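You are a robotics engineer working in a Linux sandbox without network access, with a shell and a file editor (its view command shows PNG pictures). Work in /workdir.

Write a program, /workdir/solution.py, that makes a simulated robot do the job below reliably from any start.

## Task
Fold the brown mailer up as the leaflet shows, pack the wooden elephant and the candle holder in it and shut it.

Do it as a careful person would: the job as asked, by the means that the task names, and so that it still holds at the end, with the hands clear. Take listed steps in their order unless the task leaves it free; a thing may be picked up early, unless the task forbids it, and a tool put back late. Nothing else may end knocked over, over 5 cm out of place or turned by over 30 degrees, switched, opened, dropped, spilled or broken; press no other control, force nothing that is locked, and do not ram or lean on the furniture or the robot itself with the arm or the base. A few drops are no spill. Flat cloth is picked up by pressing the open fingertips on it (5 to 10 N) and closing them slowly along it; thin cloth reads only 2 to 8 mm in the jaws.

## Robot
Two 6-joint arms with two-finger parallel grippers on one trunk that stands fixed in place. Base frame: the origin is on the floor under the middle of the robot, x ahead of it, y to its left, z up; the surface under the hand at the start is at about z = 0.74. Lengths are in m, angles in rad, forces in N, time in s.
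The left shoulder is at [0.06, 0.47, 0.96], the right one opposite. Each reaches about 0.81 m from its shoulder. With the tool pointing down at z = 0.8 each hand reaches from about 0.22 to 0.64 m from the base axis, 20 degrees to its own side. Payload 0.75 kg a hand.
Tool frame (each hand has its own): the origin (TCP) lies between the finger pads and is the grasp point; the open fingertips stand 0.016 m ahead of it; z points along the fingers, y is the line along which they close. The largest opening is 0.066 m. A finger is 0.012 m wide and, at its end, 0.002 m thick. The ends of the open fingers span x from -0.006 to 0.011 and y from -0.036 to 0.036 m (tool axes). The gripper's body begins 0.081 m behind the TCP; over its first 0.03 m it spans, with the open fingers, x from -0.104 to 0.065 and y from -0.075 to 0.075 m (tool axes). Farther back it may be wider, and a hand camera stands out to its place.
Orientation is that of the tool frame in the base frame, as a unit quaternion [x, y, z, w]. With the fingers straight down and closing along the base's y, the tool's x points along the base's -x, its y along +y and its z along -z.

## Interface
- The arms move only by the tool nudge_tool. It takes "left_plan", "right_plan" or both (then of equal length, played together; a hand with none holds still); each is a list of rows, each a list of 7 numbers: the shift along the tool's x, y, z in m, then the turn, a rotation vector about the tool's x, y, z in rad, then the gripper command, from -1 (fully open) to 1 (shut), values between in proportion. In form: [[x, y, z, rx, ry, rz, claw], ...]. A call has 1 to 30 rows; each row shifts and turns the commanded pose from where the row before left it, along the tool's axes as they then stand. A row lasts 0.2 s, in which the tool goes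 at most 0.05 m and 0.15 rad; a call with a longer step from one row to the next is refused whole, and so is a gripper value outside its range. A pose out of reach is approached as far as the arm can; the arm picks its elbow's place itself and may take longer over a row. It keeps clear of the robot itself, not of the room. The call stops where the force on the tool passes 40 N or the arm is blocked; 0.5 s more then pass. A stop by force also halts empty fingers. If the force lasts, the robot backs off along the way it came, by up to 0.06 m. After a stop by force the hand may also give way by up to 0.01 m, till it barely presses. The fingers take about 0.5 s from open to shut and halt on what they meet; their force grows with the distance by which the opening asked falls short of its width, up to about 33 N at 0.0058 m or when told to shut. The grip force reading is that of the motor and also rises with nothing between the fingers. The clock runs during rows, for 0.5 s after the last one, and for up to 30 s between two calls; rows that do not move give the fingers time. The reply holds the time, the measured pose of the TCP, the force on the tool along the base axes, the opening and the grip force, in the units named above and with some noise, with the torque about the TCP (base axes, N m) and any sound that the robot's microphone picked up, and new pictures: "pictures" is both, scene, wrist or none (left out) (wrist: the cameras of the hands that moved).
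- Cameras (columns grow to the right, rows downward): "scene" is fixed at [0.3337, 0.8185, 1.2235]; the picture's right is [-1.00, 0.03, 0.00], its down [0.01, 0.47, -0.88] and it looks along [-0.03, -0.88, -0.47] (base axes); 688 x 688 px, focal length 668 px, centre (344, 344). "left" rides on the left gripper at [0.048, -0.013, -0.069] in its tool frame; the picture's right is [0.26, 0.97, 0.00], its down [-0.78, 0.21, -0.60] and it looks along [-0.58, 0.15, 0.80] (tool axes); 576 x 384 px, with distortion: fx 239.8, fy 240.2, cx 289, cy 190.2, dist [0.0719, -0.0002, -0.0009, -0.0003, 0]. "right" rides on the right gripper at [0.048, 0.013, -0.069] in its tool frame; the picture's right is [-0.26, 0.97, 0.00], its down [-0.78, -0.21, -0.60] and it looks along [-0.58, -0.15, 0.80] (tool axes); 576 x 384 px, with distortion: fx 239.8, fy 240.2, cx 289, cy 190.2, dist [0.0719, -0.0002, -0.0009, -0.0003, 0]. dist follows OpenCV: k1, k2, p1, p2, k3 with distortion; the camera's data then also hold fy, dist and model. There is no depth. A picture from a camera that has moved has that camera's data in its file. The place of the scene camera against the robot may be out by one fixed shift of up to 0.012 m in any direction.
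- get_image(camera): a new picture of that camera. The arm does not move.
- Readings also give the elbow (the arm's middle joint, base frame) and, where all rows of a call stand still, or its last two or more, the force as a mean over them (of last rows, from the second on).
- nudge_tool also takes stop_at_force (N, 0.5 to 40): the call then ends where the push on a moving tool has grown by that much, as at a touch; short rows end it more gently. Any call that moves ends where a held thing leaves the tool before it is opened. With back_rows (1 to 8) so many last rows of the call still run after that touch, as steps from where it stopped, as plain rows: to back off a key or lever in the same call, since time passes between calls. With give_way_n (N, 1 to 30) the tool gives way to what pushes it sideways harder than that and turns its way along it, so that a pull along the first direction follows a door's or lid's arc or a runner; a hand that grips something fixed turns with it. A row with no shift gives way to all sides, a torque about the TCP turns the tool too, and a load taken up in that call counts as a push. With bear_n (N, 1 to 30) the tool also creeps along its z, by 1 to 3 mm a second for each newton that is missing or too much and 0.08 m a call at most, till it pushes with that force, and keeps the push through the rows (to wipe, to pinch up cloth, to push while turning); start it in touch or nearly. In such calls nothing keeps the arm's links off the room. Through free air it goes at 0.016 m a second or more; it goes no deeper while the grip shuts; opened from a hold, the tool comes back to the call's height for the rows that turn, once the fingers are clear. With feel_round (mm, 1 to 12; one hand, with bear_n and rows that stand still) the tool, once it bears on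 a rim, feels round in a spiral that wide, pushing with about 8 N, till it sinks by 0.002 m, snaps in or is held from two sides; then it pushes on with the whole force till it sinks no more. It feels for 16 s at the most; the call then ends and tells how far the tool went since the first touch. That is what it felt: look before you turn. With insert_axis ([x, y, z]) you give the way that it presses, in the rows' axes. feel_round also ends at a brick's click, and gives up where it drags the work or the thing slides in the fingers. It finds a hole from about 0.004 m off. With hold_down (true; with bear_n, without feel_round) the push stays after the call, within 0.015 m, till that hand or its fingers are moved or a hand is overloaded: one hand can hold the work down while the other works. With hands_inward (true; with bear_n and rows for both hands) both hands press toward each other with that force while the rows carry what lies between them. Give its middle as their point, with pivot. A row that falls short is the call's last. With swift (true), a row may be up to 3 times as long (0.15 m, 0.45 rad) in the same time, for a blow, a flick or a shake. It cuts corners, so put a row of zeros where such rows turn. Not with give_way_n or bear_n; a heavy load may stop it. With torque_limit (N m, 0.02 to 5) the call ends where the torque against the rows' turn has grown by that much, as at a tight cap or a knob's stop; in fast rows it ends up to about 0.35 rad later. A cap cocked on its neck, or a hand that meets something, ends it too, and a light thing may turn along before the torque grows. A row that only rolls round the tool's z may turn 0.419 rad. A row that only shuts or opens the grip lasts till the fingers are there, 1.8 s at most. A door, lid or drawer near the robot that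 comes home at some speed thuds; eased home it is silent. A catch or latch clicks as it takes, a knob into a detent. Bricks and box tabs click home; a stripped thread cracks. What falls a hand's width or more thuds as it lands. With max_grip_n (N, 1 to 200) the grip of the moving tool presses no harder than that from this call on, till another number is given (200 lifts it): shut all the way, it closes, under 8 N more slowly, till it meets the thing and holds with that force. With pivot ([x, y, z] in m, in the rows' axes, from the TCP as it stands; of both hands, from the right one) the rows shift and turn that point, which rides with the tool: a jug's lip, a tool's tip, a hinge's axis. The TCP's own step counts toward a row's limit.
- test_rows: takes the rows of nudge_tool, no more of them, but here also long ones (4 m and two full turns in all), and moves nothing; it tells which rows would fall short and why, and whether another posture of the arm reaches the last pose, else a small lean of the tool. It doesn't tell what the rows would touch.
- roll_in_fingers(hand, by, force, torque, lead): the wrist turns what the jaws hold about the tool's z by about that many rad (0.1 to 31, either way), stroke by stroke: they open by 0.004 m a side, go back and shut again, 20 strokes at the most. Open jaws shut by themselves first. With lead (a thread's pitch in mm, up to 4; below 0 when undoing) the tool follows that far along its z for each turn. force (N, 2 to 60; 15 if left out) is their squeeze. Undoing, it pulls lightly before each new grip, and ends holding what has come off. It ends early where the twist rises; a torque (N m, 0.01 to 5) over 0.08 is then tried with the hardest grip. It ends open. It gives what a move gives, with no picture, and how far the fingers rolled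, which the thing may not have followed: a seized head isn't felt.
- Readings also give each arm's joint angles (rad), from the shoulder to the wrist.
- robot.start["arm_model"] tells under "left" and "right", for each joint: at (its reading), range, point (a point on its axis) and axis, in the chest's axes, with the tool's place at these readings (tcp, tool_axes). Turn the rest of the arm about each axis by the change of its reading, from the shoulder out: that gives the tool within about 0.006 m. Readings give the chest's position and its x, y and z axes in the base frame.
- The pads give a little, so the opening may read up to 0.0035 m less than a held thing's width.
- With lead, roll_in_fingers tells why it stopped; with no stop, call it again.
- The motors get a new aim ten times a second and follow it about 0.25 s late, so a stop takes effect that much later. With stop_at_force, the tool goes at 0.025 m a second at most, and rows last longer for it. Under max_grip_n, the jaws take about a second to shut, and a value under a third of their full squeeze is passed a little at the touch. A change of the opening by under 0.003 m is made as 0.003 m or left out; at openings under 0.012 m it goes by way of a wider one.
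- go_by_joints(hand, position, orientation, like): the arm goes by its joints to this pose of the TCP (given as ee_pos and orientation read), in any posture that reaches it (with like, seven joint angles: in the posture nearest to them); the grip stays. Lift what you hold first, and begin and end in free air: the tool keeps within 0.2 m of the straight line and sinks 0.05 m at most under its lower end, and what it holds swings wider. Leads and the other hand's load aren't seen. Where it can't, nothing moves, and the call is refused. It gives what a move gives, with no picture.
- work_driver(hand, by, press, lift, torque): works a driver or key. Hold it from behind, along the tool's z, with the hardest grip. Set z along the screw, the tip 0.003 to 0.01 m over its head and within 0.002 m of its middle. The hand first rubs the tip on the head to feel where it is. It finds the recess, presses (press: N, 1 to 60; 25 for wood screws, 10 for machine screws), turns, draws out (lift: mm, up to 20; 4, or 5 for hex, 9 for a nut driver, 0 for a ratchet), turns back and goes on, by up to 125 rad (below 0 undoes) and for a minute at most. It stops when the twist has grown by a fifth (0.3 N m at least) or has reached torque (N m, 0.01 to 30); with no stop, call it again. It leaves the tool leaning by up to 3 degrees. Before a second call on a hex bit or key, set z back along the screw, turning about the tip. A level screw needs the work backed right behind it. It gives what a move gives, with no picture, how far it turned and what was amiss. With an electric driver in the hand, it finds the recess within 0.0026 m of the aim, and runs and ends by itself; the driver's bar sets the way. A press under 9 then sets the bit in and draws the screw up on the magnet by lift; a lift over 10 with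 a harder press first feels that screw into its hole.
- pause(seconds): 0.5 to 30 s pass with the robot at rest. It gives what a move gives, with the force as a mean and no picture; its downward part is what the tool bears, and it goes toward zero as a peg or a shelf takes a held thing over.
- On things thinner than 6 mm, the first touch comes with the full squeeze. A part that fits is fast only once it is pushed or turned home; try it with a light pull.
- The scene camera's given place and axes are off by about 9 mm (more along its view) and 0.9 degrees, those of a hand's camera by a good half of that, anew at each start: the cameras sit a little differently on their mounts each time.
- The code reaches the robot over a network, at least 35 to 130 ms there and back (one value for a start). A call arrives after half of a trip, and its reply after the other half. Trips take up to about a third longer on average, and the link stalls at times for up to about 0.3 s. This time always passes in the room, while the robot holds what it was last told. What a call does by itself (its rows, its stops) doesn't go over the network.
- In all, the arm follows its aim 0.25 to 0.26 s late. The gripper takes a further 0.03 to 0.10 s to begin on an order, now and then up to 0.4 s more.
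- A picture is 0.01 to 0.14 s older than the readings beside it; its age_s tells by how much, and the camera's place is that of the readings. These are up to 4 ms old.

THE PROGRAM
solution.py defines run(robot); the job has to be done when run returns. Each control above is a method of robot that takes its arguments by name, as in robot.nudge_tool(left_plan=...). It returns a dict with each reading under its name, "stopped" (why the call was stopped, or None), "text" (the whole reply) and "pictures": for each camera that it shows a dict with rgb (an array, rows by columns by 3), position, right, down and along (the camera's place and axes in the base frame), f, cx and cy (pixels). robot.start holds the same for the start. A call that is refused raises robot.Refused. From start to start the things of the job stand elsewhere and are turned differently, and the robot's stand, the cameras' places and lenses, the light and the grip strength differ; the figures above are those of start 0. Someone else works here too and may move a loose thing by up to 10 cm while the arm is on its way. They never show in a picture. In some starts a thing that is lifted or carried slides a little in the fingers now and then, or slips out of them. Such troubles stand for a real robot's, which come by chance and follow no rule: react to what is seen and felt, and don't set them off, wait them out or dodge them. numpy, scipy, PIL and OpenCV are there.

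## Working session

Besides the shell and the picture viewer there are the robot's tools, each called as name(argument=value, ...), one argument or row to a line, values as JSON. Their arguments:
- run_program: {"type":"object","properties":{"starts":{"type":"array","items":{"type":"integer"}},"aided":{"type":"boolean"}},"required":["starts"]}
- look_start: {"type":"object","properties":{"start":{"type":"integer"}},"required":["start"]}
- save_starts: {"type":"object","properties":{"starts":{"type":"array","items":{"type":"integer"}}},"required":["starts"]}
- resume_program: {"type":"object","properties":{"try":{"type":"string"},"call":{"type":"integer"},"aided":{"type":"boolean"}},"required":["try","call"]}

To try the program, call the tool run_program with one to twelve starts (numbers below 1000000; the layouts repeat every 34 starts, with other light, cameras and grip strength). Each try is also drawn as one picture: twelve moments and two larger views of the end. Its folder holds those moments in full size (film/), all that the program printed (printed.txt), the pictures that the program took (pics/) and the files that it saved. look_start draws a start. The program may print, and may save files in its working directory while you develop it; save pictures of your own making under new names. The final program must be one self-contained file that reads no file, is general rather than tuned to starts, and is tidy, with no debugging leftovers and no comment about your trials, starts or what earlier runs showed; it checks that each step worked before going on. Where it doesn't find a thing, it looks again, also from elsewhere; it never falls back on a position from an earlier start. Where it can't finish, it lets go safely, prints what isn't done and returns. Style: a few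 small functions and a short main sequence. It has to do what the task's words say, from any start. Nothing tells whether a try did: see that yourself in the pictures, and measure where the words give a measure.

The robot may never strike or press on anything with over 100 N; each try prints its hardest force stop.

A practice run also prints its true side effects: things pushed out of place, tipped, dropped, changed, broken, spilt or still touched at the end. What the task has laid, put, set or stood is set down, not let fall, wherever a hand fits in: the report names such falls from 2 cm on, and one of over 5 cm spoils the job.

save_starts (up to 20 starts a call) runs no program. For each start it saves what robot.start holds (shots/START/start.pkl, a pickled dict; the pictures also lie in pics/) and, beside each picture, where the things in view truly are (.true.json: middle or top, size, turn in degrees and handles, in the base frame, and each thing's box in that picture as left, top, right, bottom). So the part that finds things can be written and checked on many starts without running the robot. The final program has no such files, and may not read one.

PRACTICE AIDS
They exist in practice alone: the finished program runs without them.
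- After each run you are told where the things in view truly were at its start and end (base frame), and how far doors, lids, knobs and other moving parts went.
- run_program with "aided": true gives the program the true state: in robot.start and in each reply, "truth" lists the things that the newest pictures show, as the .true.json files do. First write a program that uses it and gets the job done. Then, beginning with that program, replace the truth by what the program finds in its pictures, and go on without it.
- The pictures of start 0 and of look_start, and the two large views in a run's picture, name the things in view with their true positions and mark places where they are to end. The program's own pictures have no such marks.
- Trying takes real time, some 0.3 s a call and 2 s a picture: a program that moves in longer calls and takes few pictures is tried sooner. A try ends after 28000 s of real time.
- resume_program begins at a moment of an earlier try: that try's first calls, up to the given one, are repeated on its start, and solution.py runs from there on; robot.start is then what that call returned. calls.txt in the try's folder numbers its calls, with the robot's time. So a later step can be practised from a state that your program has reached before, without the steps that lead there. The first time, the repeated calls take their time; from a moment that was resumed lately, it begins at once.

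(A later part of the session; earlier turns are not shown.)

View /workdir/pics/end_125.png

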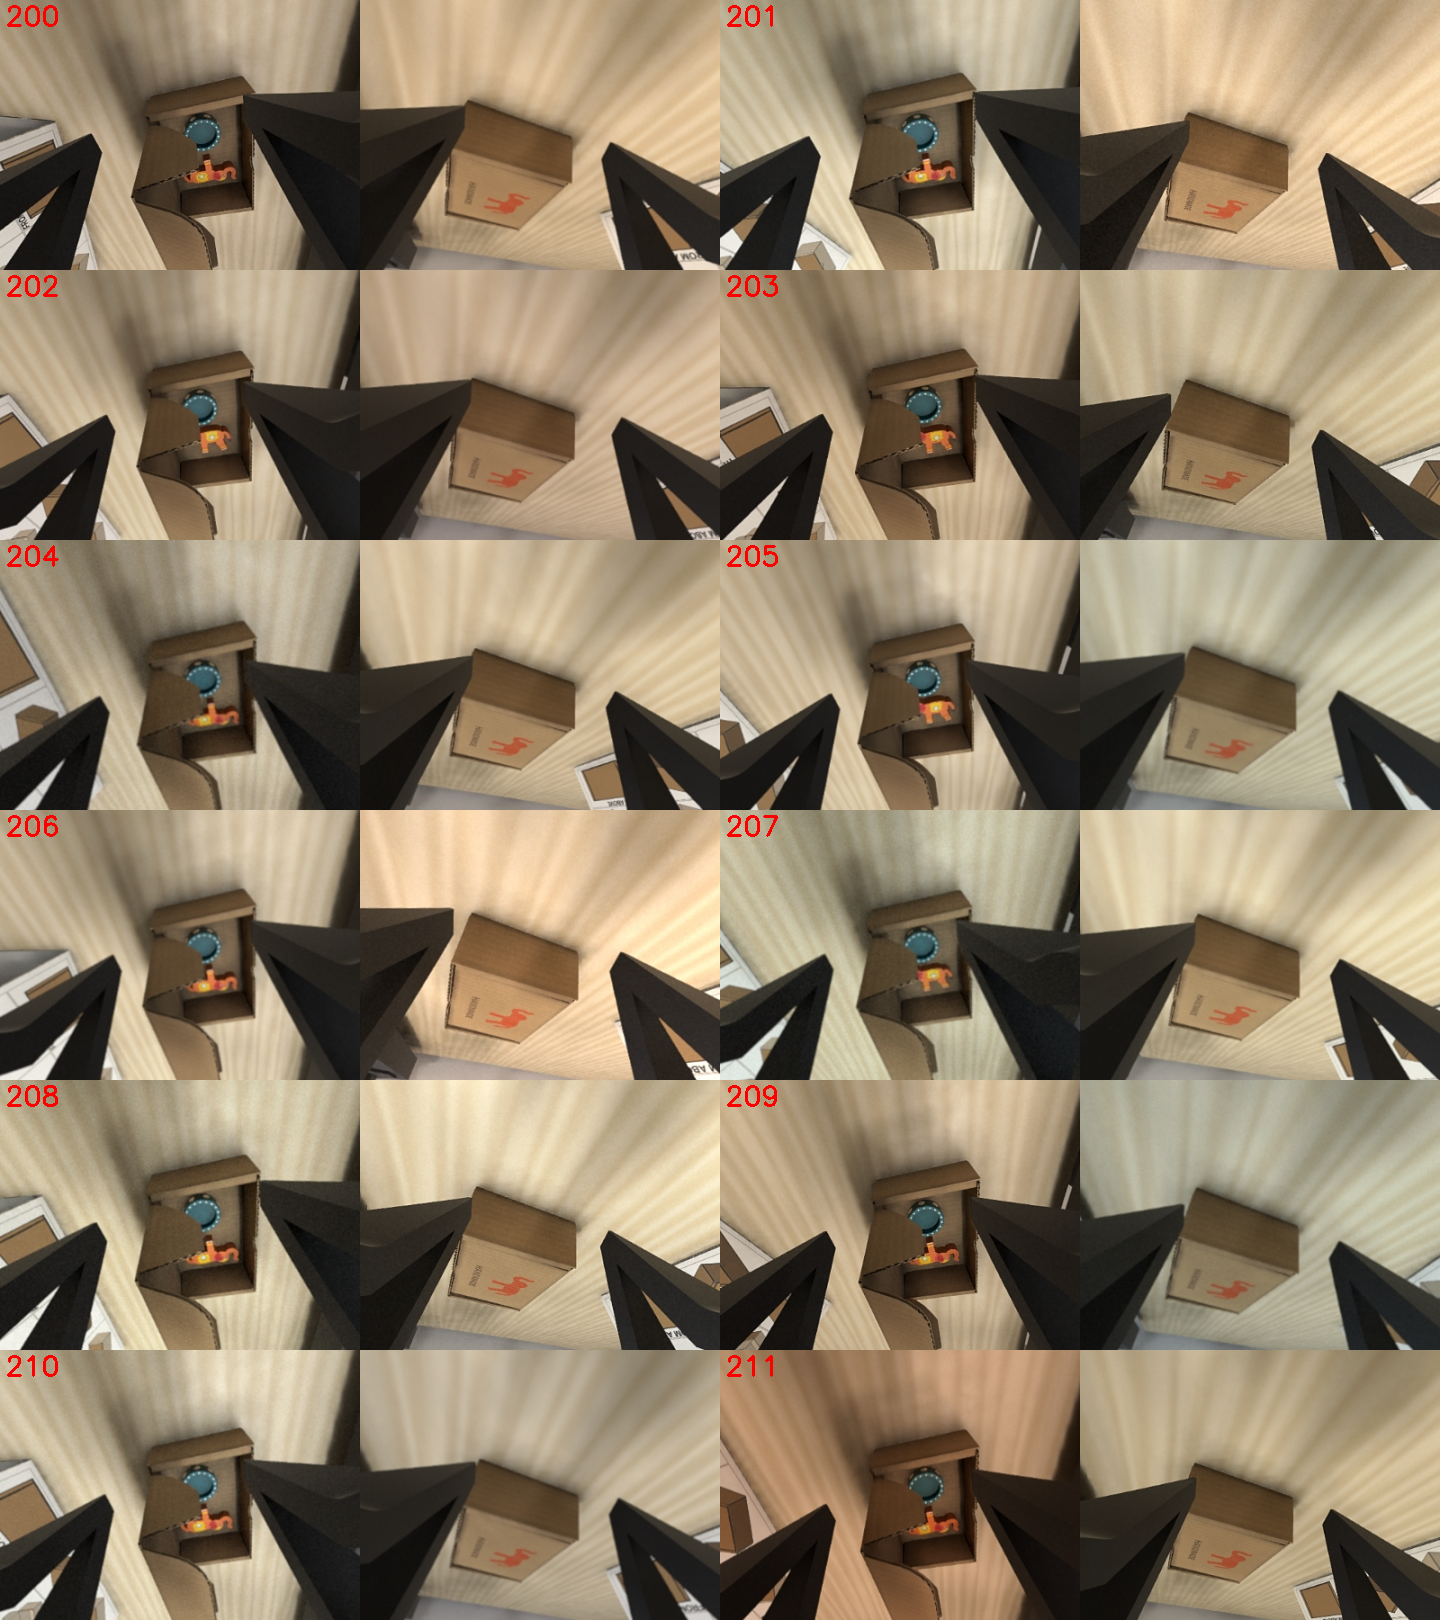

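run_program(
  starts=[212,213,214,215,216,217,218,219,220,221,222],
)

```text
start 212: the program ran to its end; ended at 1344 s after 755 calls; force stops 0; side effects: none; picture: runs/126_start212/film.png
truly, at the start (base frame, m): brown mailer middle [0.256, 0.086, 0.741], turned -67.0 degrees; wooden elephant middle [0.306, 0.4, 0.748], turned 175.0 degrees; brown mailer inside top [0.26, 0.087, 0.743], turned -67.0 degrees; candle holder middle [0.328, -0.243, 0.75], turned -83.0 degrees; brown mailer right wall top middle [0.318, -0.059, 0.741], turned to 0.0 degrees (shut 90.0, open 0.0); brown mailer right outer wall middle [0.305, -0.028, 0.741], turned to -0.0 degrees (shut 90.0, open 0.0); brown mailer right back ear middle [0.383, 0.014, 0.741], turned to 0.0 degrees (shut 90.0, open 0.0); brown mailer right inner wall middle [0.331, -0.09, 0.741], turned to 0.0 degrees (shut 90.0, open 0.0); brown mailer left lid wing middle [0.379, 0.252, 0.741], turned to 0.0 degrees (shut 90.0, open 0.0); brown mailer right front ear middle [0.221, -0.056, 0.741], turned to -0.0 degrees (shut 90.0, open 0.0); brown mailer right lid wing middle [0.461, 0.06, 0.741], turned to 0.0 degrees (shut 90.0, open 0.0); brown mailer back wall middle [0.339, 0.121, 0.741], turned to -0.0 degrees (shut 90.0, open 0.0); brown mailer front wall middle [0.174, 0.051, 0.741], turned to 0.0 degrees (shut 90.0, open 0.0); brown mailer lid middle [0.419, 0.155, 0.741], turned to -0.0 degrees (shut 90.0, open 0.0); brown mailer tuck flap middle [0.497, 0.188, 0.741], turned to -0.0 degrees (shut 90.0, open 0.0); brown mailer left back ear middle [0.292, 0.227, 0.741], turned to 0.0 degrees (shut 90.0, open 0.0)
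truly, at the end (base frame, m): brown mailer middle [0.352, -0.009, 0.741], turned -94.0 degrees; brown mailer right wall top middle [0.347, -0.099, 0.803], turned to 87.3 degrees (shut 90.0, open 0.0); brown mailer left wall top middle [0.358, 0.081, 0.803], turned to 88.4 degrees (shut 90.0, open 0.0); brown mailer right outer wall middle [0.346, -0.102, 0.772], turned to 89.6 degrees (shut 90.0, open 0.0); brown mailer right inner wall middle [0.347, -0.095, 0.773], turned to 92.1 degrees (shut 90.0, open 0.0); brown mailer left lid wing middle [0.358, 0.072, 0.778], turned to 93.0 degrees (shut 90.0, open 0.0); brown mailer left outer wall middle [0.358, 0.084, 0.772], turned to 89.5 degrees (shut 90.0, open 0.0); brown mailer left inner wall middle [0.358, 0.077, 0.773], turned to 90.9 degrees (shut 90.0, open 0.0); brown mailer lid middle [0.353, -0.009, 0.8], turned to 91.5 degrees (shut 90.0, open 0.0); brown mailer back wall middle [0.411, -0.013, 0.772], turned to 90.8 degrees (shut 90.0, open 0.0); brown mailer front wall middle [0.293, -0.005, 0.772], turned to 89.4 degrees (shut 90.0, open 0.0); brown mailer tuck flap middle [0.296, -0.005, 0.771], turned to 88.1 degrees (shut 90.0, open 0.0)
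truly, parts that move: brown mailer right wall top turns from 90 (shut) to 0 (open) degrees: 0 at the start, -0.3 to 99.1 on the way, 87.3 at the end; brown mailer right outer wall turns from 90 (shut) to 0 (open) degrees: -0 at the start, -0 to 90.4 on the way, 89.6 at the end; brown mailer right back ear turns from 90 (shut) to 0 (open) degrees: 0 at the start, -42.4 to 172 on the way, 89.5 at the end; brown mailer right inner wall turns from 90 (shut) to 0 (open) degrees: 0 at the start, 0 to 110.3 on the way, 92.1 at the end; brown mailer left lid wing turns from 90 (shut) to 0 (open) degrees: 0 at the start, -17.7 to 158.4 on the way, 93 at the end; brown mailer right front ear turns from 90 (shut) to 0 (open) degrees: -0 at the start, -0 to 155.5 on the way, 89.5 at the end; brown mailer right lid wing turns from 90 (shut) to 0 (open) degrees: 0 at the start, 0 to 159 on the way, 93.2 at the end; brown mailer back wall turns from 90 (shut) to 0 (open) degrees: -0 at the start, -0 to 152.4 on the way, 90.8 at the end
The mailer is folded, packed and shut.

start 213: the program ran to its end; ended at 1348 s after 805 calls; force stops 0; side effects: none; picture: runs/126_start213/film.png
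truly, at the start (base frame, m): brown mailer middle [0.262, 0.006, 0.741], turned -54.0 degrees; wooden elephant middle [0.35, 0.361, 0.748], turned 122.0 degrees; brown mailer inside top [0.265, 0.008, 0.743], turned -54.0 degrees; candle holder middle [0.323, -0.266, 0.75], turned -71.0 degrees; brown mailer right inner wall middle [0.375, -0.149, 0.741], turned to 0.0 degrees (shut 90.0, open 0.0); brown mailer right wall top middle [0.355, -0.122, 0.741], turned to 0.0 degrees (shut 90.0, open 0.0); brown mailer right outer wall middle [0.335, -0.094, 0.741], turned to -0.0 degrees (shut 90.0, open 0.0); brown mailer right front ear middle [0.259, -0.14, 0.741], turned to -0.0 degrees (shut 90.0, open 0.0); brown mailer right back ear middle [0.402, -0.036, 0.741], turned to 0.0 degrees (shut 90.0, open 0.0); brown mailer left lid wing middle [0.345, 0.195, 0.741], turned to 0.0 degrees (shut 90.0, open 0.0); brown mailer left back ear middle [0.265, 0.151, 0.741], turned to 0.0 degrees (shut 90.0, open 0.0); brown mailer back wall middle [0.335, 0.059, 0.741], turned to -0.0 degrees (shut 90.0, open 0.0); brown mailer lid middle [0.405, 0.11, 0.741], turned to -0.0 degrees (shut 90.0, open 0.0); brown mailer left outer wall middle [0.189, 0.106, 0.741], turned to -0.0 degrees (shut 90.0, open 0.0); brown mailer right lid wing middle [0.468, 0.026, 0.741], turned to 0.0 degrees (shut 90.0, open 0.0); brown mailer left wall top middle [0.169, 0.133, 0.741], turned to 0.0 degrees (shut 90.0, open 0.0)
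truly, at the end (base frame, m): brown mailer middle [0.361, -0.01, 0.741], turned -92.0 degrees; brown mailer right wall top middle [0.357, -0.1, 0.803], turned to 89.4 degrees (shut 90.0, open 0.0); brown mailer left wall top middle [0.365, 0.08, 0.803], turned to 87.9 degrees (shut 90.0, open 0.0); brown mailer right outer wall middle [0.357, -0.103, 0.772], turned to 89.5 degrees (shut 90.0, open 0.0); brown mailer right inner wall middle [0.357, -0.096, 0.773], turned to 89.9 degrees (shut 90.0, open 0.0); brown mailer left lid wing middle [0.365, 0.071, 0.778], turned to 92.9 degrees (shut 90.0, open 0.0); brown mailer left outer wall middle [0.365, 0.084, 0.772], turned to 89.5 degrees (shut 90.0, open 0.0); brown mailer lid middle [0.362, -0.01, 0.8], turned to 91.5 degrees (shut 90.0, open 0.0); brown mailer back wall middle [0.419, -0.012, 0.772], turned to 90.8 degrees (shut 90.0, open 0.0); brown mailer front wall middle [0.302, -0.008, 0.772], turned to 89.4 degrees (shut 90.0, open 0.0); brown mailer tuck flap middle [0.305, -0.008, 0.771], turned to 88.1 degrees (shut 90.0, open 0.0)
truly, parts that move: brown mailer right inner wall turns from 90 (shut) to 0 (open) degrees: 0 at the start, 0 to 105.7 on the way, 89.9 at the end; brown mailer right wall top turns from 90 (shut) to 0 (open) degrees: 0 at the start, -0.5 to 99.2 on the way, 89.4 at the end; brown mailer right outer wall turns from 90 (shut) to 0 (open) degrees: -0 at the start, -0 to 90.4 on the way, 89.5 at the end; brown mailer right front ear turns from 90 (shut) to 0 (open) degrees: -0 at the start, -0 to 156.5 on the way, 89.5 at the end; brown mailer right back ear turns from 90 (shut) to 0 (open) degrees: 0 at the start, -40.2 to 167.7 on the way, 89.5 at the end; brown mailer left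 lid wing turns from 90 (shut) to 0 (open) degrees: 0 at the start, -22.4 to 158.1 on the way, 92.9 at the end; brown mailer left back ear turns from 90 (shut) to 0 (open) degrees: 0 at the start, -40.2 to 168 on the way, 89.5 at the end; brown mailer back wall turns from 90 (shut) to 0 (open) degrees: -0 at the start, -0 to 151.8 on the way, 90.8 at the end
The mailer is folded, packed and shut.

start 214: the program ran to its end; ended at 1362 s after 813 calls; force stops 0; side effects: none; picture: runs/126_start214/film.png
truly, at the start (base frame, m): brown mailer middle [0.342, -0.065, 0.741], turned -68.0 degrees; wooden elephant middle [0.454, 0.29, 0.748], turned 40.0 degrees; brown mailer inside top [0.346, -0.064, 0.743], turned -68.0 degrees; candle holder middle [0.398, -0.348, 0.75], turned -94.0 degrees; brown mailer right outer wall middle [0.389, -0.18, 0.741], turned to -0.0 degrees (shut 90.0, open 0.0); brown mailer right wall top middle [0.402, -0.211, 0.741], turned to 0.0 degrees (shut 90.0, open 0.0); brown mailer right inner wall middle [0.414, -0.242, 0.741], turned to 0.0 degrees (shut 90.0, open 0.0); brown mailer right front ear middle [0.304, -0.206, 0.741], turned to -0.0 degrees (shut 90.0, open 0.0); brown mailer right back ear middle [0.468, -0.139, 0.741], turned to 0.0 degrees (shut 90.0, open 0.0); brown mailer front wall middle [0.259, -0.099, 0.741], turned to 0.0 degrees (shut 90.0, open 0.0); brown mailer back wall middle [0.425, -0.031, 0.741], turned to -0.0 degrees (shut 90.0, open 0.0); brown mailer left wall top middle [0.282, 0.081, 0.741], turned to 0.0 degrees (shut 90.0, open 0.0); brown mailer left inner wall middle [0.27, 0.112, 0.741], turned to 0.0 degrees (shut 90.0, open 0.0); brown mailer left outer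 wall middle [0.295, 0.05, 0.741], turned to -0.0 degrees (shut 90.0, open 0.0); brown mailer right lid wing middle [0.547, -0.095, 0.741], turned to 0.0 degrees (shut 90.0, open 0.0); brown mailer left front ear middle [0.217, 0.009, 0.741], turned to -0.0 degrees (shut 90.0, open 0.0)
truly, at the end (base frame, m): brown mailer middle [0.361, -0.007, 0.741], turned -94.0 degrees; brown mailer right wall top middle [0.354, -0.097, 0.803], turned to 87.4 degrees (shut 90.0, open 0.0); brown mailer left wall top middle [0.367, 0.083, 0.803], turned to 88.0 degrees (shut 90.0, open 0.0); brown mailer right outer wall middle [0.354, -0.101, 0.772], turned to 89.6 degrees (shut 90.0, open 0.0); brown mailer right inner wall middle [0.354, -0.093, 0.773], turned to 92.0 degrees (shut 90.0, open 0.0); brown mailer lid middle [0.361, -0.007, 0.8], turned to 91.5 degrees (shut 90.0, open 0.0); brown mailer left lid wing middle [0.367, 0.073, 0.778], turned to 92.7 degrees (shut 90.0, open 0.0); brown mailer left outer wall middle [0.367, 0.086, 0.772], turned to 89.5 degrees (shut 90.0, open 0.0); brown mailer left inner wall middle [0.367, 0.079, 0.773], turned to 91.3 degrees (shut 90.0, open 0.0); brown mailer back wall middle [0.419, -0.012, 0.772], turned to 90.9 degrees (shut 90.0, open 0.0); brown mailer front wall middle [0.301, -0.003, 0.772], turned to 89.4 degrees (shut 90.0, open 0.0); brown mailer tuck flap middle [0.305, -0.003, 0.771], turned to 88.1 degrees (shut 90.0, open 0.0)
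truly, parts that move: brown mailer right outer wall turns from 90 (shut) to 0 (open) degrees: -0 at the start, -0 to 90.4 on the way, 89.6 at the end; brown mailer right wall top turns from 90 (shut) to 0 (open) degrees: 0 at the start, -0.2 to 98.9 on the way, 87.4 at the end; brown mailer right inner wall turns from 90 (shut) to 0 (open) degrees: 0 at the start, 0 to 110.3 on the way, 92 at the end; brown mailer right front ear turns from 90 (shut) to 0 (open) degrees: -0 at the start, -0 to 152 on the way, 89.5 at the end; brown mailer right back ear turns from 90 (shut) to 0 (open) degrees: 0 at the start, -47.9 to 172 on the way, 89.5 at the end; brown mailer front wall turns from 90 (shut) to 0 (open) degrees: 0 at the start, 0 to 95.9 on the way, 89.4 at the end; brown mailer back wall turns from 90 (shut) to 0 (open) degrees: -0 at the start, -0 to 154 on the way, 90.9 at the end; brown mailer left wall top turns from 90 (shut) to 0 (open) degrees: 0 at the start, -0.1 to 99.2 on the way, 88 at the end
The mailer is folded, packed and shut.

start 215: the program ran to its end; ended at 1452 s after 818 calls; force stops 0; side effects: none; picture: runs/126_start215/film.png
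truly, at the start (base frame, m): brown mailer middle [0.303, -0.074, 0.741], turned -111.0 degrees; wooden elephant middle [0.358, 0.246, 0.748], turned -144.0 degrees; brown mailer inside top [0.307, -0.075, 0.743], turned -111.0 degrees; candle holder middle [0.381, -0.321, 0.75], turned -85.0 degrees; brown mailer left outer wall middle [0.347, 0.042, 0.741], turned to -0.0 degrees (shut 90.0, open 0.0); brown mailer left wall top middle [0.359, 0.073, 0.741], turned to 0.0 degrees (shut 90.0, open 0.0); brown mailer left inner wall middle [0.371, 0.105, 0.741], turned to 0.0 degrees (shut 90.0, open 0.0); brown mailer right lid wing middle [0.432, -0.235, 0.741], turned to 0.0 degrees (shut 90.0, open 0.0); brown mailer left front ear middle [0.262, 0.066, 0.741], turned to -0.0 degrees (shut 90.0, open 0.0); brown mailer left back ear middle [0.427, 0.003, 0.741], turned to 0.0 degrees (shut 90.0, open 0.0); brown mailer right back ear middle [0.344, -0.214, 0.741], turned to 0.0 degrees (shut 90.0, open 0.0); brown mailer right inner wall middle [0.235, -0.253, 0.741], turned to 0.0 degrees (shut 90.0, open 0.0); brown mailer front wall middle [0.22, -0.042, 0.741], turned to 0.0 degrees (shut 90.0, open 0.0); brown mailer right wall top middle [0.247, -0.221, 0.741], turned to 0.0 degrees (shut 90.0, open 0.0); brown mailer back wall middle [0.387, -0.106, 0.741], turned to -0.0 degrees (shut 90.0, open 0.0); brown mailer right outer wall middle [0.259, -0.19, 0.741], turned to -0.0 degrees (shut 90.0, open 0.0)
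truly, at the end (base frame, m): brown mailer middle [0.36, -0.008, 0.741], turned -94.0 degrees; brown mailer right wall top middle [0.354, -0.098, 0.803], turned to 87.4 degrees (shut 90.0, open 0.0); brown mailer left wall top middle [0.365, 0.082, 0.803], turned to 86.8 degrees (shut 90.0, open 0.0); brown mailer right inner wall middle [0.354, -0.094, 0.773], turned to 92.0 degrees (shut 90.0, open 0.0); brown mailer lid middle [0.36, -0.008, 0.8], turned to 91.5 degrees (shut 90.0, open 0.0); brown mailer left lid wing middle [0.365, 0.073, 0.778], turned to 93.8 degrees (shut 90.0, open 0.0); brown mailer left outer wall middle [0.366, 0.086, 0.772], turned to 89.6 degrees (shut 90.0, open 0.0); brown mailer left inner wall middle [0.365, 0.078, 0.773], turned to 92.5 degrees (shut 90.0, open 0.0); brown mailer back wall middle [0.418, -0.012, 0.772], turned to 90.8 degrees (shut 90.0, open 0.0); brown mailer front wall middle [0.3, -0.004, 0.772], turned to 89.4 degrees (shut 90.0, open 0.0); brown mailer tuck flap middle [0.303, -0.004, 0.771], turned to 88.1 degrees (shut 90.0, open 0.0)
truly, parts that move: brown mailer left outer wall turns from 90 (shut) to 0 (open) degrees: -0 at the start, -0 to 90.4 on the way, 89.6 at the end; brown mailer left wall top turns from 90 (shut) to 0 (open) degrees: 0 at the start, -0.1 to 99.1 on the way, 86.8 at the end; brown mailer left inner wall turns from 90 (shut) to 0 (open) degrees: 0 at the start, 0 to 110.5 on the way, 92.5 at the end; brown mailer right lid wing turns from 90 (shut) to 0 (open) degrees: 0 at the start, 0 to 161.8 on the way, 94.9 at the end; brown mailer left front ear turns from 90 (shut) to 0 (open) degrees: -0 at the start, -0 to 150.4 on the way, 89.5 at the end; brown mailer left back ear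 turns from 90 (shut) to 0 (open) degrees: 0 at the start, -44.6 to 171.7 on the way, 89.5 at the end; brown mailer right back ear turns from 90 (shut) to 0 (open) degrees: 0 at the start, -44.6 to 172 on the way, 89.5 at the end; brown mailer right inner wall turns from 90 (shut) to 0 (open) degrees: 0 at the start, 0 to 110.2 on the way, 92 at the end
The mailer is folded, packed and shut.

start 216: the program ran to its end; ended at 1360 s after 805 calls; force stops 0; side effects: none; picture: runs/126_start216/film.png
truly, at the start (base frame, m): brown mailer middle [0.309, 0.074, 0.741], turned -72.0 degrees; wooden elephant middle [0.295, 0.397, 0.748], turned 111.0 degrees; brown mailer inside top [0.313, 0.075, 0.743], turned -72.0 degrees; candle holder middle [0.306, -0.281, 0.75], turned -96.0 degrees; brown mailer right wall top middle [0.358, -0.077, 0.741], turned to 0.0 degrees (shut 90.0, open 0.0); brown mailer right inner wall middle [0.368, -0.108, 0.741], turned to 0.0 degrees (shut 90.0, open 0.0); brown mailer right outer wall middle [0.347, -0.045, 0.741], turned to -0.0 degrees (shut 90.0, open 0.0); brown mailer right front ear middle [0.261, -0.064, 0.741], turned to -0.0 degrees (shut 90.0, open 0.0); brown mailer right back ear middle [0.429, -0.01, 0.741], turned to 0.0 degrees (shut 90.0, open 0.0); brown mailer front wall middle [0.224, 0.046, 0.741], turned to 0.0 degrees (shut 90.0, open 0.0); brown mailer back wall middle [0.395, 0.101, 0.741], turned to -0.0 degrees (shut 90.0, open 0.0); brown mailer right lid wing middle [0.511, 0.028, 0.741], turned to 0.0 degrees (shut 90.0, open 0.0); brown mailer left lid wing middle [0.447, 0.228, 0.741], turned to 0.0 degrees (shut 90.0, open 0.0); brown mailer left back ear middle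 [0.358, 0.211, 0.741], turned to 0.0 degrees (shut 90.0, open 0.0); brown mailer left inner wall middle [0.251, 0.256, 0.741], turned to 0.0 degrees (shut 90.0, open 0.0); brown mailer left wall top middle [0.261, 0.224, 0.741], turned to 0.0 degrees (shut 90.0, open 0.0)
truly, at the end (base frame, m): brown mailer middle [0.354, -0.012, 0.741], turned -93.0 degrees; brown mailer right wall top middle [0.35, -0.102, 0.803], turned to 87.4 degrees (shut 90.0, open 0.0); brown mailer left wall top middle [0.358, 0.078, 0.803], turned to 88.0 degrees (shut 90.0, open 0.0); brown mailer right outer wall middle [0.35, -0.105, 0.772], turned to 89.6 degrees (shut 90.0, open 0.0); brown mailer right inner wall middle [0.35, -0.098, 0.773], turned to 91.9 degrees (shut 90.0, open 0.0); brown mailer left lid wing middle [0.359, 0.069, 0.778], turned to 92.9 degrees (shut 90.0, open 0.0); brown mailer left outer wall middle [0.358, 0.082, 0.772], turned to 89.5 degrees (shut 90.0, open 0.0); brown mailer left inner wall middle [0.358, 0.074, 0.773], turned to 91.3 degrees (shut 90.0, open 0.0); brown mailer lid middle [0.355, -0.012, 0.8], turned to 91.5 degrees (shut 90.0, open 0.0); brown mailer back wall middle [0.413, -0.014, 0.772], turned to 90.8 degrees (shut 90.0, open 0.0); brown mailer front wall middle [0.295, -0.009, 0.772], turned to 89.4 degrees (shut 90.0, open 0.0); brown mailer tuck flap middle [0.298, -0.009, 0.771], turned to 88.1 degrees (shut 90.0, open 0.0)
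truly, parts that move: brown mailer right wall top turns from 90 (shut) to 0 (open) degrees: 0 at the start, -0.3 to 99.1 on the way, 87.4 at the end; brown mailer right inner wall turns from 90 (shut) to 0 (open) degrees: 0 at the start, 0 to 110.4 on the way, 91.9 at the end; brown mailer right outer wall turns from 90 (shut) to 0 (open) degrees: -0 at the start, -0 to 90.4 on the way, 89.6 at the end; brown mailer right front ear turns from 90 (shut) to 0 (open) degrees: -0 at the start, -0 to 153.8 on the way, 89.5 at the end; brown mailer right back ear turns from 90 (shut) to 0 (open) degrees: 0 at the start, -47.2 to 172 on the way, 89.5 at the end; brown mailer front wall turns from 90 (shut) to 0 (open) degrees: 0 at the start, 0 to 94.7 on the way, 89.4 at the end; brown mailer back wall turns from 90 (shut) to 0 (open) degrees: -0 at the start, -0 to 153.8 on the way, 90.8 at the end; brown mailer right lid wing turns from 90 (shut) to 0 (open) degrees: 0 at the start, 0 to 157.9 on the way, 92.5 at the end
set the candle holder aside: the candle holder is not in the fingers
The mailer is folded, packed and shut.

start 217: the program ran to its end; ended at 1367 s after 806 calls; force stops 0; side effects: none; picture: runs/126_start217/film.png
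truly, at the start (base frame, m): brown mailer middle [0.288, 0.063, 0.741], turned -56.0 degrees; wooden elephant middle [0.381, 0.389, 0.748], turned 78.0 degrees; brown mailer inside top [0.291, 0.065, 0.743], turned -56.0 degrees; candle holder middle [0.349, -0.239, 0.75], turned -123.0 degrees; brown mailer left lid wing middle [0.379, 0.249, 0.741], turned to 0.0 degrees (shut 90.0, open 0.0); brown mailer left back ear middle [0.298, 0.209, 0.741], turned to 0.0 degrees (shut 90.0, open 0.0); brown mailer lid middle [0.436, 0.161, 0.741], turned to -0.0 degrees (shut 90.0, open 0.0); brown mailer tuck flap middle [0.506, 0.208, 0.741], turned to -0.0 degrees (shut 90.0, open 0.0); brown mailer back wall middle [0.363, 0.113, 0.741], turned to -0.0 degrees (shut 90.0, open 0.0); brown mailer left outer wall middle [0.22, 0.167, 0.741], turned to -0.0 degrees (shut 90.0, open 0.0); brown mailer left wall top middle [0.201, 0.195, 0.741], turned to 0.0 degrees (shut 90.0, open 0.0); brown mailer left inner wall middle [0.183, 0.223, 0.741], turned to 0.0 degrees (shut 90.0, open 0.0); brown mailer right front ear middle [0.279, -0.082, 0.741], turned to -0.0 degrees (shut 90.0, open 0.0); brown mailer right outer wall middle [0.357, -0.04, 0.741], turned to -0.0 degrees (shut 90.0, open 0.0); brown mailer right wall top middle [0.375, -0.068, 0.741], turned to 0.0 degrees (shut 90.0, open 0.0); brown mailer front wall middle [0.214, 0.014, 0.741], turned to 0.0 degrees (shut 90.0, open 0.0)
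truly, at the end (base frame, m): brown mailer middle [0.349, -0.005, 0.741], turned -92.0 degrees; brown mailer right wall top middle [0.345, -0.095, 0.803], turned to 87.4 degrees (shut 90.0, open 0.0); brown mailer left wall top middle [0.353, 0.085, 0.803], turned to 87.1 degrees (shut 90.0, open 0.0); brown mailer right outer wall middle [0.345, -0.098, 0.772], turned to 89.6 degrees (shut 90.0, open 0.0); brown mailer right inner wall middle [0.345, -0.091, 0.773], turned to 91.9 degrees (shut 90.0, open 0.0); brown mailer left lid wing middle [0.353, 0.076, 0.778], turned to 92.4 degrees (shut 90.0, open 0.0); brown mailer left outer wall middle [0.353, 0.089, 0.772], turned to 89.6 degrees (shut 90.0, open 0.0); brown mailer left inner wall middle [0.353, 0.082, 0.773], turned to 92.2 degrees (shut 90.0, open 0.0); brown mailer lid middle [0.349, -0.005, 0.8], turned to 91.4 degrees (shut 90.0, open 0.0); brown mailer back wall middle [0.407, -0.007, 0.772], turned to 90.9 degrees (shut 90.0, open 0.0); brown mailer front wall middle [0.29, -0.002, 0.772], turned to 89.3 degrees (shut 90.0, open 0.0); brown mailer tuck flap middle [0.293, -0.002, 0.771], turned to 88.1 degrees (shut 90.0, open 0.0)
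truly, parts that move: brown mailer left lid wing turns from 90 (shut) to 0 (open) degrees: 0 at the start, -21 to 157.4 on the way, 92.4 at the end; brown mailer left back ear turns from 90 (shut) to 0 (open) degrees: 0 at the start, -44.1 to 172 on the way, 89.6 at the end; brown mailer lid turns from 90 (shut) to 0 (open) degrees: -0 at the start, -0.9 to 91.4 on the way, 91.4 at the end; brown mailer tuck flap turns from 90 (shut) to 0 (open) degrees: -0 at the start, -0 to 125.1 on the way, 88.1 at the end; brown mailer back wall turns from 90 (shut) to 0 (open) degrees: -0 at the start, -0 to 152.9 on the way, 90.9 at the end; brown mailer left outer wall turns from 90 (shut) to 0 (open) degrees: -0 at the start, -0 to 90.4 on the way, 89.6 at the end; brown mailer left wall top turns from 90 (shut) to 0 (open) degrees: 0 at the start, -0.1 to 99.2 on the way, 87.1 at the end; brown mailer left inner wall turns from 90 (shut) to 0 (open) degrees: 0 at the start, 0 to 110 on the way, 92.2 at the end
The mailer is folded, packed and shut.

start 218: the program ran to its end; ended at 1482 s after 862 calls; force stops 0; side effects: none; picture: runs/126_start218/film.png
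truly, at the start (base frame, m): brown mailer middle [0.319, -0.108, 0.741], turned -82.0 degrees; wooden elephant middle [0.407, 0.196, 0.748], turned -47.0 degrees; brown mailer inside top [0.323, -0.107, 0.743], turned -82.0 degrees; candle holder middle [0.444, -0.32, 0.75], turned -113.0 degrees; brown mailer right inner wall middle [0.346, -0.297, 0.741], turned to 0.0 degrees (shut 90.0, open 0.0); brown mailer right wall top middle [0.341, -0.264, 0.741], turned to 0.0 degrees (shut 90.0, open 0.0); brown mailer right outer wall middle [0.336, -0.231, 0.741], turned to -0.0 degrees (shut 90.0, open 0.0); brown mailer right back ear middle [0.422, -0.211, 0.741], turned to 0.0 degrees (shut 90.0, open 0.0); brown mailer left back ear middle [0.39, 0.019, 0.741], turned to 0.0 degrees (shut 90.0, open 0.0); brown mailer left outer wall middle [0.302, 0.015, 0.741], turned to -0.0 degrees (shut 90.0, open 0.0); brown mailer left wall top middle [0.297, 0.048, 0.741], turned to 0.0 degrees (shut 90.0, open 0.0); brown mailer left inner wall middle [0.292, 0.081, 0.741], turned to 0.0 degrees (shut 90.0, open 0.0); brown mailer right front ear middle [0.248, -0.235, 0.741], turned to -0.0 degrees (shut 90.0, open 0.0); brown mailer left lid wing middle [0.481, 0.02, 0.741], turned to 0.0 degrees (shut 90.0, open 0.0); brown mailer left front ear middle [0.216, -0.005, 0.741], turned to -0.0 degrees (shut 90.0, open 0.0); brown mailer back wall middle [0.408, -0.096, 0.741], turned to -0.0 degrees (shut 90.0, open 0.0)
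truly, at the end (base frame, m): brown mailer middle [0.355, -0.013, 0.741], turned -92.0 degrees; brown mailer right wall top middle [0.351, -0.103, 0.803], turned to 87.1 degrees (shut 90.0, open 0.0); brown mailer left wall top middle [0.358, 0.077, 0.803], turned to 89.1 degrees (shut 90.0, open 0.0); brown mailer right outer wall middle [0.351, -0.107, 0.772], turned to 89.6 degrees (shut 90.0, open 0.0); brown mailer right inner wall middle [0.351, -0.1, 0.773], turned to 92.2 degrees (shut 90.0, open 0.0); brown mailer left lid wing middle [0.358, 0.068, 0.778], turned to 92.7 degrees (shut 90.0, open 0.0); brown mailer left outer wall middle [0.358, 0.08, 0.772], turned to 89.5 degrees (shut 90.0, open 0.0); brown mailer left inner wall middle [0.358, 0.073, 0.773], turned to 90.2 degrees (shut 90.0, open 0.0); brown mailer lid middle [0.355, -0.013, 0.8], turned to 91.5 degrees (shut 90.0, open 0.0); brown mailer back wall middle [0.413, -0.015, 0.772], turned to 90.8 degrees (shut 90.0, open 0.0); brown mailer front wall middle [0.295, -0.011, 0.772], turned to 89.3 degrees (shut 90.0, open 0.0); brown mailer tuck flap middle [0.299, -0.011, 0.771], turned to 88.1 degrees (shut 90.0, open 0.0)
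truly, parts that move: brown mailer right inner wall turns from 90 (shut) to 0 (open) degrees: 0 at the start, 0 to 110.6 on the way, 92.2 at the end; brown mailer right wall top turns from 90 (shut) to 0 (open) degrees: 0 at the start, -0.4 to 99.1 on the way, 87.1 at the end; brown mailer right outer wall turns from 90 (shut) to 0 (open) degrees: -0 at the start, -0 to 90.4 on the way, 89.6 at the end; brown mailer right back ear turns from 90 (shut) to 0 (open) degrees: 0 at the start, -42.9 to 172 on the way, 89.5 at the end; brown mailer left back ear turns from 90 (shut) to 0 (open) degrees: 0 at the start, -42.9 to 167.5 on the way, 89.5 at the end; brown mailer left outer wall turns from 90 (shut) to 0 (open) degrees: -0 at the start, -0 to 90.5 on the way, 89.5 at the end; brown mailer left wall top turns from 90 (shut) to 0 (open) degrees: 0 at the start, -0.1 to 99.3 on the way, 89.1 at the end; brown mailer left inner wall turns from 90 (shut) to 0 (open) degrees: 0 at the start, 0 to 99.7 on the way, 90.2 at the end
set the wooden elephant aside: the wooden elephant is not in the fingers
The mailer is folded, packed and shut.

start 219: the program ran to its end; ended at 1300 s after 784 calls; force stops 0; side effects: none; picture: runs/126_start219/film.png
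truly, at the start (base frame, m): brown mailer middle [0.286, -0.051, 0.741], turned -105.0 degrees; wooden elephant middle [0.388, 0.266, 0.748], turned 119.0 degrees; brown mailer inside top [0.29, -0.052, 0.743], turned -105.0 degrees; candle holder middle [0.39, -0.335, 0.75], turned -58.0 degrees; brown mailer left wall top middle [0.327, 0.101, 0.741], turned to 0.0 degrees (shut 90.0, open 0.0); brown mailer left outer wall middle [0.318, 0.068, 0.741], turned to -0.0 degrees (shut 90.0, open 0.0); brown mailer left inner wall middle [0.336, 0.133, 0.741], turned to 0.0 degrees (shut 90.0, open 0.0); brown mailer left back ear middle [0.401, 0.038, 0.741], turned to 0.0 degrees (shut 90.0, open 0.0); brown mailer right back ear middle [0.341, -0.186, 0.741], turned to 0.0 degrees (shut 90.0, open 0.0); brown mailer right outer wall middle [0.253, -0.171, 0.741], turned to -0.0 degrees (shut 90.0, open 0.0); brown mailer left front ear middle [0.231, 0.084, 0.741], turned to -0.0 degrees (shut 90.0, open 0.0); brown mailer right wall top middle [0.245, -0.204, 0.741], turned to 0.0 degrees (shut 90.0, open 0.0); brown mailer back wall middle [0.372, -0.075, 0.741], turned to -0.0 degrees (shut 90.0, open 0.0); brown mailer right inner wall middle [0.236, -0.236, 0.741], turned to 0.0 degrees (shut 90.0, open 0.0); brown mailer right lid wing middle [0.431, -0.199, 0.741], turned to 0.0 degrees (shut 90.0, open 0.0); brown mailer left lid wing middle [0.486, 0.003, 0.741], turned to 0.0 degrees (shut 90.0, open 0.0)
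truly, at the end (base frame, m): brown mailer middle [0.355, -0.014, 0.741], turned -94.0 degrees; brown mailer right wall top middle [0.349, -0.104, 0.803], turned to 87.3 degrees (shut 90.0, open 0.0); brown mailer left wall top middle [0.362, 0.076, 0.803], turned to 87.8 degrees (shut 90.0, open 0.0); brown mailer right outer wall middle [0.349, -0.107, 0.772], turned to 89.6 degrees (shut 90.0, open 0.0); brown mailer right inner wall middle [0.35, -0.1, 0.773], turned to 92.0 degrees (shut 90.0, open 0.0); brown mailer left lid wing middle [0.362, 0.067, 0.778], turned to 92.9 degrees (shut 90.0, open 0.0); brown mailer left outer wall middle [0.362, 0.079, 0.772], turned to 89.5 degrees (shut 90.0, open 0.0); brown mailer left inner wall middle [0.361, 0.072, 0.773], turned to 91.5 degrees (shut 90.0, open 0.0); brown mailer lid middle [0.356, -0.014, 0.8], turned to 91.5 degrees (shut 90.0, open 0.0); brown mailer back wall middle [0.414, -0.018, 0.772], turned to 90.8 degrees (shut 90.0, open 0.0); brown mailer tuck flap middle [0.299, -0.01, 0.771], turned to 88.1 degrees (shut 90.0, open 0.0); brown mailer front wall middle [0.296, -0.01, 0.772], turned to 89.4 degrees (shut 90.0, open 0.0)
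truly, parts that move: brown mailer left wall top turns from 90 (shut) to 0 (open) degrees: 0 at the start, -0.1 to 99.2 on the way, 87.8 at the end; brown mailer left outer wall turns from 90 (shut) to 0 (open) degrees: -0 at the start, -0 to 90.4 on the way, 89.5 at the end; brown mailer left inner wall turns from 90 (shut) to 0 (open) degrees: 0 at the start, 0 to 106.9 on the way, 91.5 at the end; brown mailer left back ear turns from 90 (shut) to 0 (open) degrees: 0 at the start, -43.1 to 170.1 on the way, 89.5 at the end; brown mailer right back ear turns from 90 (shut) to 0 (open) degrees: 0 at the start, -43.1 to 172 on the way, 89.5 at the end; brown mailer right outer wall turns from 90 (shut) to 0 (open) degrees: -0 at the start, -0 to 90.4 on the way, 89.6 at the end; brown mailer left front ear turns from 90 (shut) to 0 (open) degrees: -0 at the start, -0 to 149.9 on the way, 89.5 at the end; brown mailer right wall top turns from 90 (shut) to 0 (open) degrees: 0 at the start, -0.3 to 99.2 on the way, 87.3 at the end
The mailer is folded, packed and shut.

start 220: the program ran to its end; ended at 1347 s after 787 calls; force stops 0; side effects: none; picture: runs/126_start220/film.png
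truly, at the start (base frame, m): brown mailer middle [0.282, -0.049, 0.741], turned -114.0 degrees; wooden elephant middle [0.343, 0.301, 0.748], turned 178.0 degrees; brown mailer inside top [0.285, -0.051, 0.743], turned -114.0 degrees; candle holder middle [0.338, -0.33, 0.75], turned -110.0 degrees; brown mailer left outer wall middle [0.332, 0.064, 0.741], turned to -0.0 degrees (shut 90.0, open 0.0); brown mailer left wall top middle [0.346, 0.095, 0.741], turned to 0.0 degrees (shut 90.0, open 0.0); brown mailer left inner wall middle [0.36, 0.125, 0.741], turned to 0.0 degrees (shut 90.0, open 0.0); brown mailer left back ear middle [0.41, 0.021, 0.741], turned to 0.0 degrees (shut 90.0, open 0.0); brown mailer left front ear middle [0.249, 0.093, 0.741], turned to -0.0 degrees (shut 90.0, open 0.0); brown mailer right lid wing middle [0.401, -0.218, 0.741], turned to 0.0 degrees (shut 90.0, open 0.0); brown mailer back wall middle [0.363, -0.086, 0.741], turned to -0.0 degrees (shut 90.0, open 0.0); brown mailer front wall middle [0.2, -0.012, 0.741], turned to 0.0 degrees (shut 90.0, open 0.0); brown mailer right back ear middle [0.314, -0.191, 0.741], turned to 0.0 degrees (shut 90.0, open 0.0); brown mailer tuck flap middle [0.52, -0.156, 0.741], turned to -0.0 degrees (shut 90.0, open 0.0); brown mailer lid middle [0.443, -0.122, 0.741], turned to -0.0 degrees (shut 90.0, open 0.0); brown mailer left lid wing middle [0.487, -0.027, 0.741], turned to 0.0 degrees (shut 90.0, open 0.0)
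truly, at the end (base frame, m): brown mailer middle [0.351, -0.011, 0.741], turned -91.0 degrees; brown mailer right wall top middle [0.35, -0.101, 0.803], turned to 87.6 degrees (shut 90.0, open 0.0); brown mailer left wall top middle [0.353, 0.08, 0.803], turned to 87.5 degrees (shut 90.0, open 0.0); brown mailer right inner wall middle [0.35, -0.097, 0.773], turned to 91.7 degrees (shut 90.0, open 0.0); brown mailer left lid wing middle [0.353, 0.07, 0.778], turned to 94.3 degrees (shut 90.0, open 0.0); brown mailer left outer wall middle [0.353, 0.083, 0.772], turned to 89.6 degrees (shut 90.0, open 0.0); brown mailer lid middle [0.352, -0.011, 0.8], turned to 91.3 degrees (shut 90.0, open 0.0); brown mailer left inner wall middle [0.353, 0.076, 0.773], turned to 91.8 degrees (shut 90.0, open 0.0); brown mailer back wall middle [0.41, -0.012, 0.772], turned to 91.0 degrees (shut 90.0, open 0.0); brown mailer front wall middle [0.292, -0.009, 0.772], turned to 89.3 degrees (shut 90.0, open 0.0); brown mailer tuck flap middle [0.295, -0.009, 0.771], turned to 88.3 degrees (shut 90.0, open 0.0)
truly, parts that move: brown mailer left outer wall turns from 90 (shut) to 0 (open) degrees: -0 at the start, -0 to 90.5 on the way, 89.6 at the end; brown mailer left wall top turns from 90 (shut) to 0 (open) degrees: 0 at the start, -0.1 to 98.8 on the way, 87.5 at the end; brown mailer left inner wall turns from 90 (shut) to 0 (open) degrees: 0 at the start, 0 to 110.3 on the way, 91.8 at the end; brown mailer left back ear turns from 90 (shut) to 0 (open) degrees: 0 at the start, -44.9 to 171.7 on the way, 89.5 at the end; brown mailer left front ear turns from 90 (shut) to 0 (open) degrees: -0 at the start, -0 to 149.4 on the way, 89.5 at the end; brown mailer right lid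 wing turns from 90 (shut) to 0 (open) degrees: 0 at the start, 0 to 161.2 on the way, 94.5 at the end; brown mailer back wall turns from 90 (shut) to 0 (open) degrees: -0 at the start, -0 to 153.1 on the way, 91 at the end; brown mailer front wall turns from 90 (shut) to 0 (open) degrees: 0 at the start, 0 to 95.5 on the way, 89.3 at the end
The mailer is folded, packed and shut.

start 221: the program ran to its end; ended at 1373 s after 782 calls; force stops 0; side effects: none; picture: runs/126_start221/film.png
truly, at the start (base frame, m): brown mailer middle [0.295, -0.094, 0.741], turned -65.0 degrees; wooden elephant middle [0.29, 0.241, 0.748], turned 107.0 degrees; brown mailer inside top [0.299, -0.092, 0.743], turned -65.0 degrees; candle holder middle [0.289, -0.348, 0.75], turned -86.0 degrees; brown mailer left back ear middle [0.326, 0.048, 0.741], turned to 0.0 degrees (shut 90.0, open 0.0); brown mailer left lid wing middle [0.413, 0.076, 0.741], turned to 0.0 degrees (shut 90.0, open 0.0); brown mailer back wall middle [0.376, -0.056, 0.741], turned to -0.0 degrees (shut 90.0, open 0.0); brown mailer left outer wall middle [0.243, 0.019, 0.741], turned to -0.0 degrees (shut 90.0, open 0.0); brown mailer lid middle [0.456, -0.019, 0.741], turned to -0.0 degrees (shut 90.0, open 0.0); brown mailer left wall top middle [0.229, 0.049, 0.741], turned to 0.0 degrees (shut 90.0, open 0.0); brown mailer left inner wall middle [0.215, 0.079, 0.741], turned to 0.0 degrees (shut 90.0, open 0.0); brown mailer tuck flap middle [0.533, 0.016, 0.741], turned to -0.0 degrees (shut 90.0, open 0.0); brown mailer right inner wall middle [0.375, -0.267, 0.741], turned to 0.0 degrees (shut 90.0, open 0.0); brown mailer left front ear middle [0.166, -0.026, 0.741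], turned to -0.0 degrees (shut 90.0, open 0.0); brown mailer right wall top middle [0.361, -0.237, 0.741], turned to 0.0 degrees (shut 90.0, open 0.0); brown mailer right lid wing middle [0.501, -0.114, 0.741], turned to 0.0 degrees (shut 90.0, open 0.0)
truly, at the end (base frame, m): brown mailer middle [0.358, -0.007, 0.741], turned -94.0 degrees; brown mailer right wall top middle [0.352, -0.097, 0.803], turned to 87.7 degrees (shut 90.0, open 0.0); brown mailer left wall top middle [0.365, 0.082, 0.803], turned to 87.6 degrees (shut 90.0, open 0.0); brown mailer right outer wall middle [0.352, -0.101, 0.772], turned to 89.6 degrees (shut 90.0, open 0.0); brown mailer right inner wall middle [0.352, -0.094, 0.773], turned to 91.6 degrees (shut 90.0, open 0.0); brown mailer left lid wing middle [0.365, 0.073, 0.778], turned to 93.6 degrees (shut 90.0, open 0.0); brown mailer left outer wall middle [0.365, 0.086, 0.772], turned to 89.6 degrees (shut 90.0, open 0.0); brown mailer left inner wall middle [0.365, 0.079, 0.773], turned to 91.7 degrees (shut 90.0, open 0.0); brown mailer lid middle [0.359, -0.008, 0.8], turned to 91.2 degrees (shut 90.0, open 0.0); brown mailer back wall middle [0.417, -0.012, 0.772], turned to 91.1 degrees (shut 90.0, open 0.0); brown mailer front wall middle [0.299, -0.003, 0.772], turned to 89.3 degrees (shut 90.0, open 0.0); brown mailer tuck flap middle [0.302, -0.003, 0.771], turned to 88.3 degrees (shut 90.0, open 0.0)
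truly, parts that move: brown mailer left back ear turns from 90 (shut) to 0 (open) degrees: 0 at the start, -40.9 to 164.2 on the way, 89.5 at the end; brown mailer left lid wing turns from 90 (shut) to 0 (open) degrees: 0 at the start, -19.5 to 159.5 on the way, 93.6 at the end; brown mailer back wall turns from 90 (shut) to 0 (open) degrees: -0 at the start, -0 to 152 on the way, 91.1 at the end; brown mailer left outer wall turns from 90 (shut) to 0 (open) degrees: -0 at the start, -0 to 90.4 on the way, 89.6 at the end; brown mailer lid turns from 90 (shut) to 0 (open) degrees: -0 at the start, -0.7 to 91.3 on the way, 91.2 at the end; brown mailer left wall top turns from 90 (shut) to 0 (open) degrees: 0 at the start, -0.1 to 98.8 on the way, 87.6 at the end; brown mailer left inner wall turns from 90 (shut) to 0 (open) degrees: 0 at the start, 0 to 108.9 on the way, 91.7 at the end; brown mailer tuck flap turns from 90 (shut) to 0 (open) degrees: -0 at the start, -0 to 119.4 on the way, 88.3 at the end
The mailer is folded, packed and shut.

start 222: the program ran to its end; ended at 1375 s after 808 calls; force stops 0; side effects: none; picture: runs/126_start222/film.png
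truly, at the start (base frame, m): brown mailer middle [0.304, 0.103, 0.741], turned -67.0 degrees; wooden elephant middle [0.355, 0.383, 0.748], turned -163.0 degrees; brown mailer inside top [0.308, 0.105, 0.743], turned -67.0 degrees; candle holder middle [0.335, -0.284, 0.75], turned -98.0 degrees; brown mailer right inner wall middle [0.378, -0.073, 0.741], turned to 0.0 degrees (shut 90.0, open 0.0); brown mailer right wall top middle [0.365, -0.042, 0.741], turned to 0.0 degrees (shut 90.0, open 0.0); brown mailer right outer wall middle [0.352, -0.011, 0.741], turned to -0.0 degrees (shut 90.0, open 0.0); brown mailer right front ear middle [0.268, -0.038, 0.741], turned to -0.0 degrees (shut 90.0, open 0.0); brown mailer left lid wing middle [0.428, 0.269, 0.741], turned to 0.0 degrees (shut 90.0, open 0.0); brown mailer left back ear middle [0.34, 0.244, 0.741], turned to 0.0 degrees (shut 90.0, open 0.0); brown mailer right back ear middle [0.43, 0.03, 0.741], turned to 0.0 degrees (shut 90.0, open 0.0); brown mailer lid middle [0.468, 0.172, 0.741], turned to -0.0 degrees (shut 90.0, open 0.0); brown mailer back wall middle [0.387, 0.138, 0.741], turned to -0.0 degrees (shut 90.0, open 0.0); brown mailer left outer wall middle [0.256, 0.217, 0.741], turned to -0.0 degrees (shut 90.0, open 0.0); brown mailer left wall top middle [0.243, 0.249, 0.741], turned to 0.0 degrees (shut 90.0, open 0.0); brown mailer left inner wall middle [0.23, 0.279, 0.741], turned to 0.0 degrees (shut 90.0, open 0.0)
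truly, at the end (base frame, m): brown mailer middle [0.357, -0.008, 0.741], turned -94.0 degrees; brown mailer right wall top middle [0.352, -0.098, 0.803], turned to 88.1 degrees (shut 90.0, open 0.0); brown mailer left wall top middle [0.363, 0.082, 0.803], turned to 87.1 degrees (shut 90.0, open 0.0); brown mailer right outer wall middle [0.351, -0.101, 0.772], turned to 89.5 degrees (shut 90.0, open 0.0); brown mailer right inner wall middle [0.352, -0.094, 0.773], turned to 91.2 degrees (shut 90.0, open 0.0); brown mailer left lid wing middle [0.363, 0.072, 0.778], turned to 94.6 degrees (shut 90.0, open 0.0); brown mailer left outer wall middle [0.363, 0.085, 0.772], turned to 89.6 degrees (shut 90.0, open 0.0); brown mailer left inner wall middle [0.362, 0.078, 0.773], turned to 92.2 degrees (shut 90.0, open 0.0); brown mailer lid middle [0.358, -0.008, 0.8], turned to 91.5 degrees (shut 90.0, open 0.0); brown mailer back wall middle [0.416, -0.012, 0.772], turned to 90.8 degrees (shut 90.0, open 0.0); brown mailer front wall middle [0.298, -0.004, 0.772], turned to 89.4 degrees (shut 90.0, open 0.0); brown mailer tuck flap middle [0.301, -0.005, 0.771], turned to 88.1 degrees (shut 90.0, open 0.0)
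truly, parts that move: brown mailer right inner wall turns from 90 (shut) to 0 (open) degrees: 0 at the start, 0 to 110.3 on the way, 91.2 at the end; brown mailer right wall top turns from 90 (shut) to 0 (open) degrees: 0 at the start, -0.3 to 99.2 on the way, 88.1 at the end; brown mailer right outer wall turns from 90 (shut) to 0 (open) degrees: -0 at the start, -0 to 90.5 on the way, 89.5 at the end; brown mailer right front ear turns from 90 (shut) to 0 (open) degrees: -0 at the start, -0 to 153.3 on the way, 89.5 at the end; brown mailer left lid wing turns from 90 (shut) to 0 (open) degrees: 0 at the start, -18 to 162.3 on the way, 94.6 at the end; brown mailer left back ear turns from 90 (shut) to 0 (open) degrees: 0 at the start, -40.8 to 170.9 on the way, 89.5 at the end; brown mailer right back ear turns from 90 (shut) to 0 (open) degrees: 0 at the start, -40.8 to 172 on the way, 89.5 at the end; brown mailer lid turns from 90 (shut) to 0 (open) degrees: -0 at the start, -1.4 to 91.5 on the way, 91.5 at the end
The mailer is folded, packed and shut.
```

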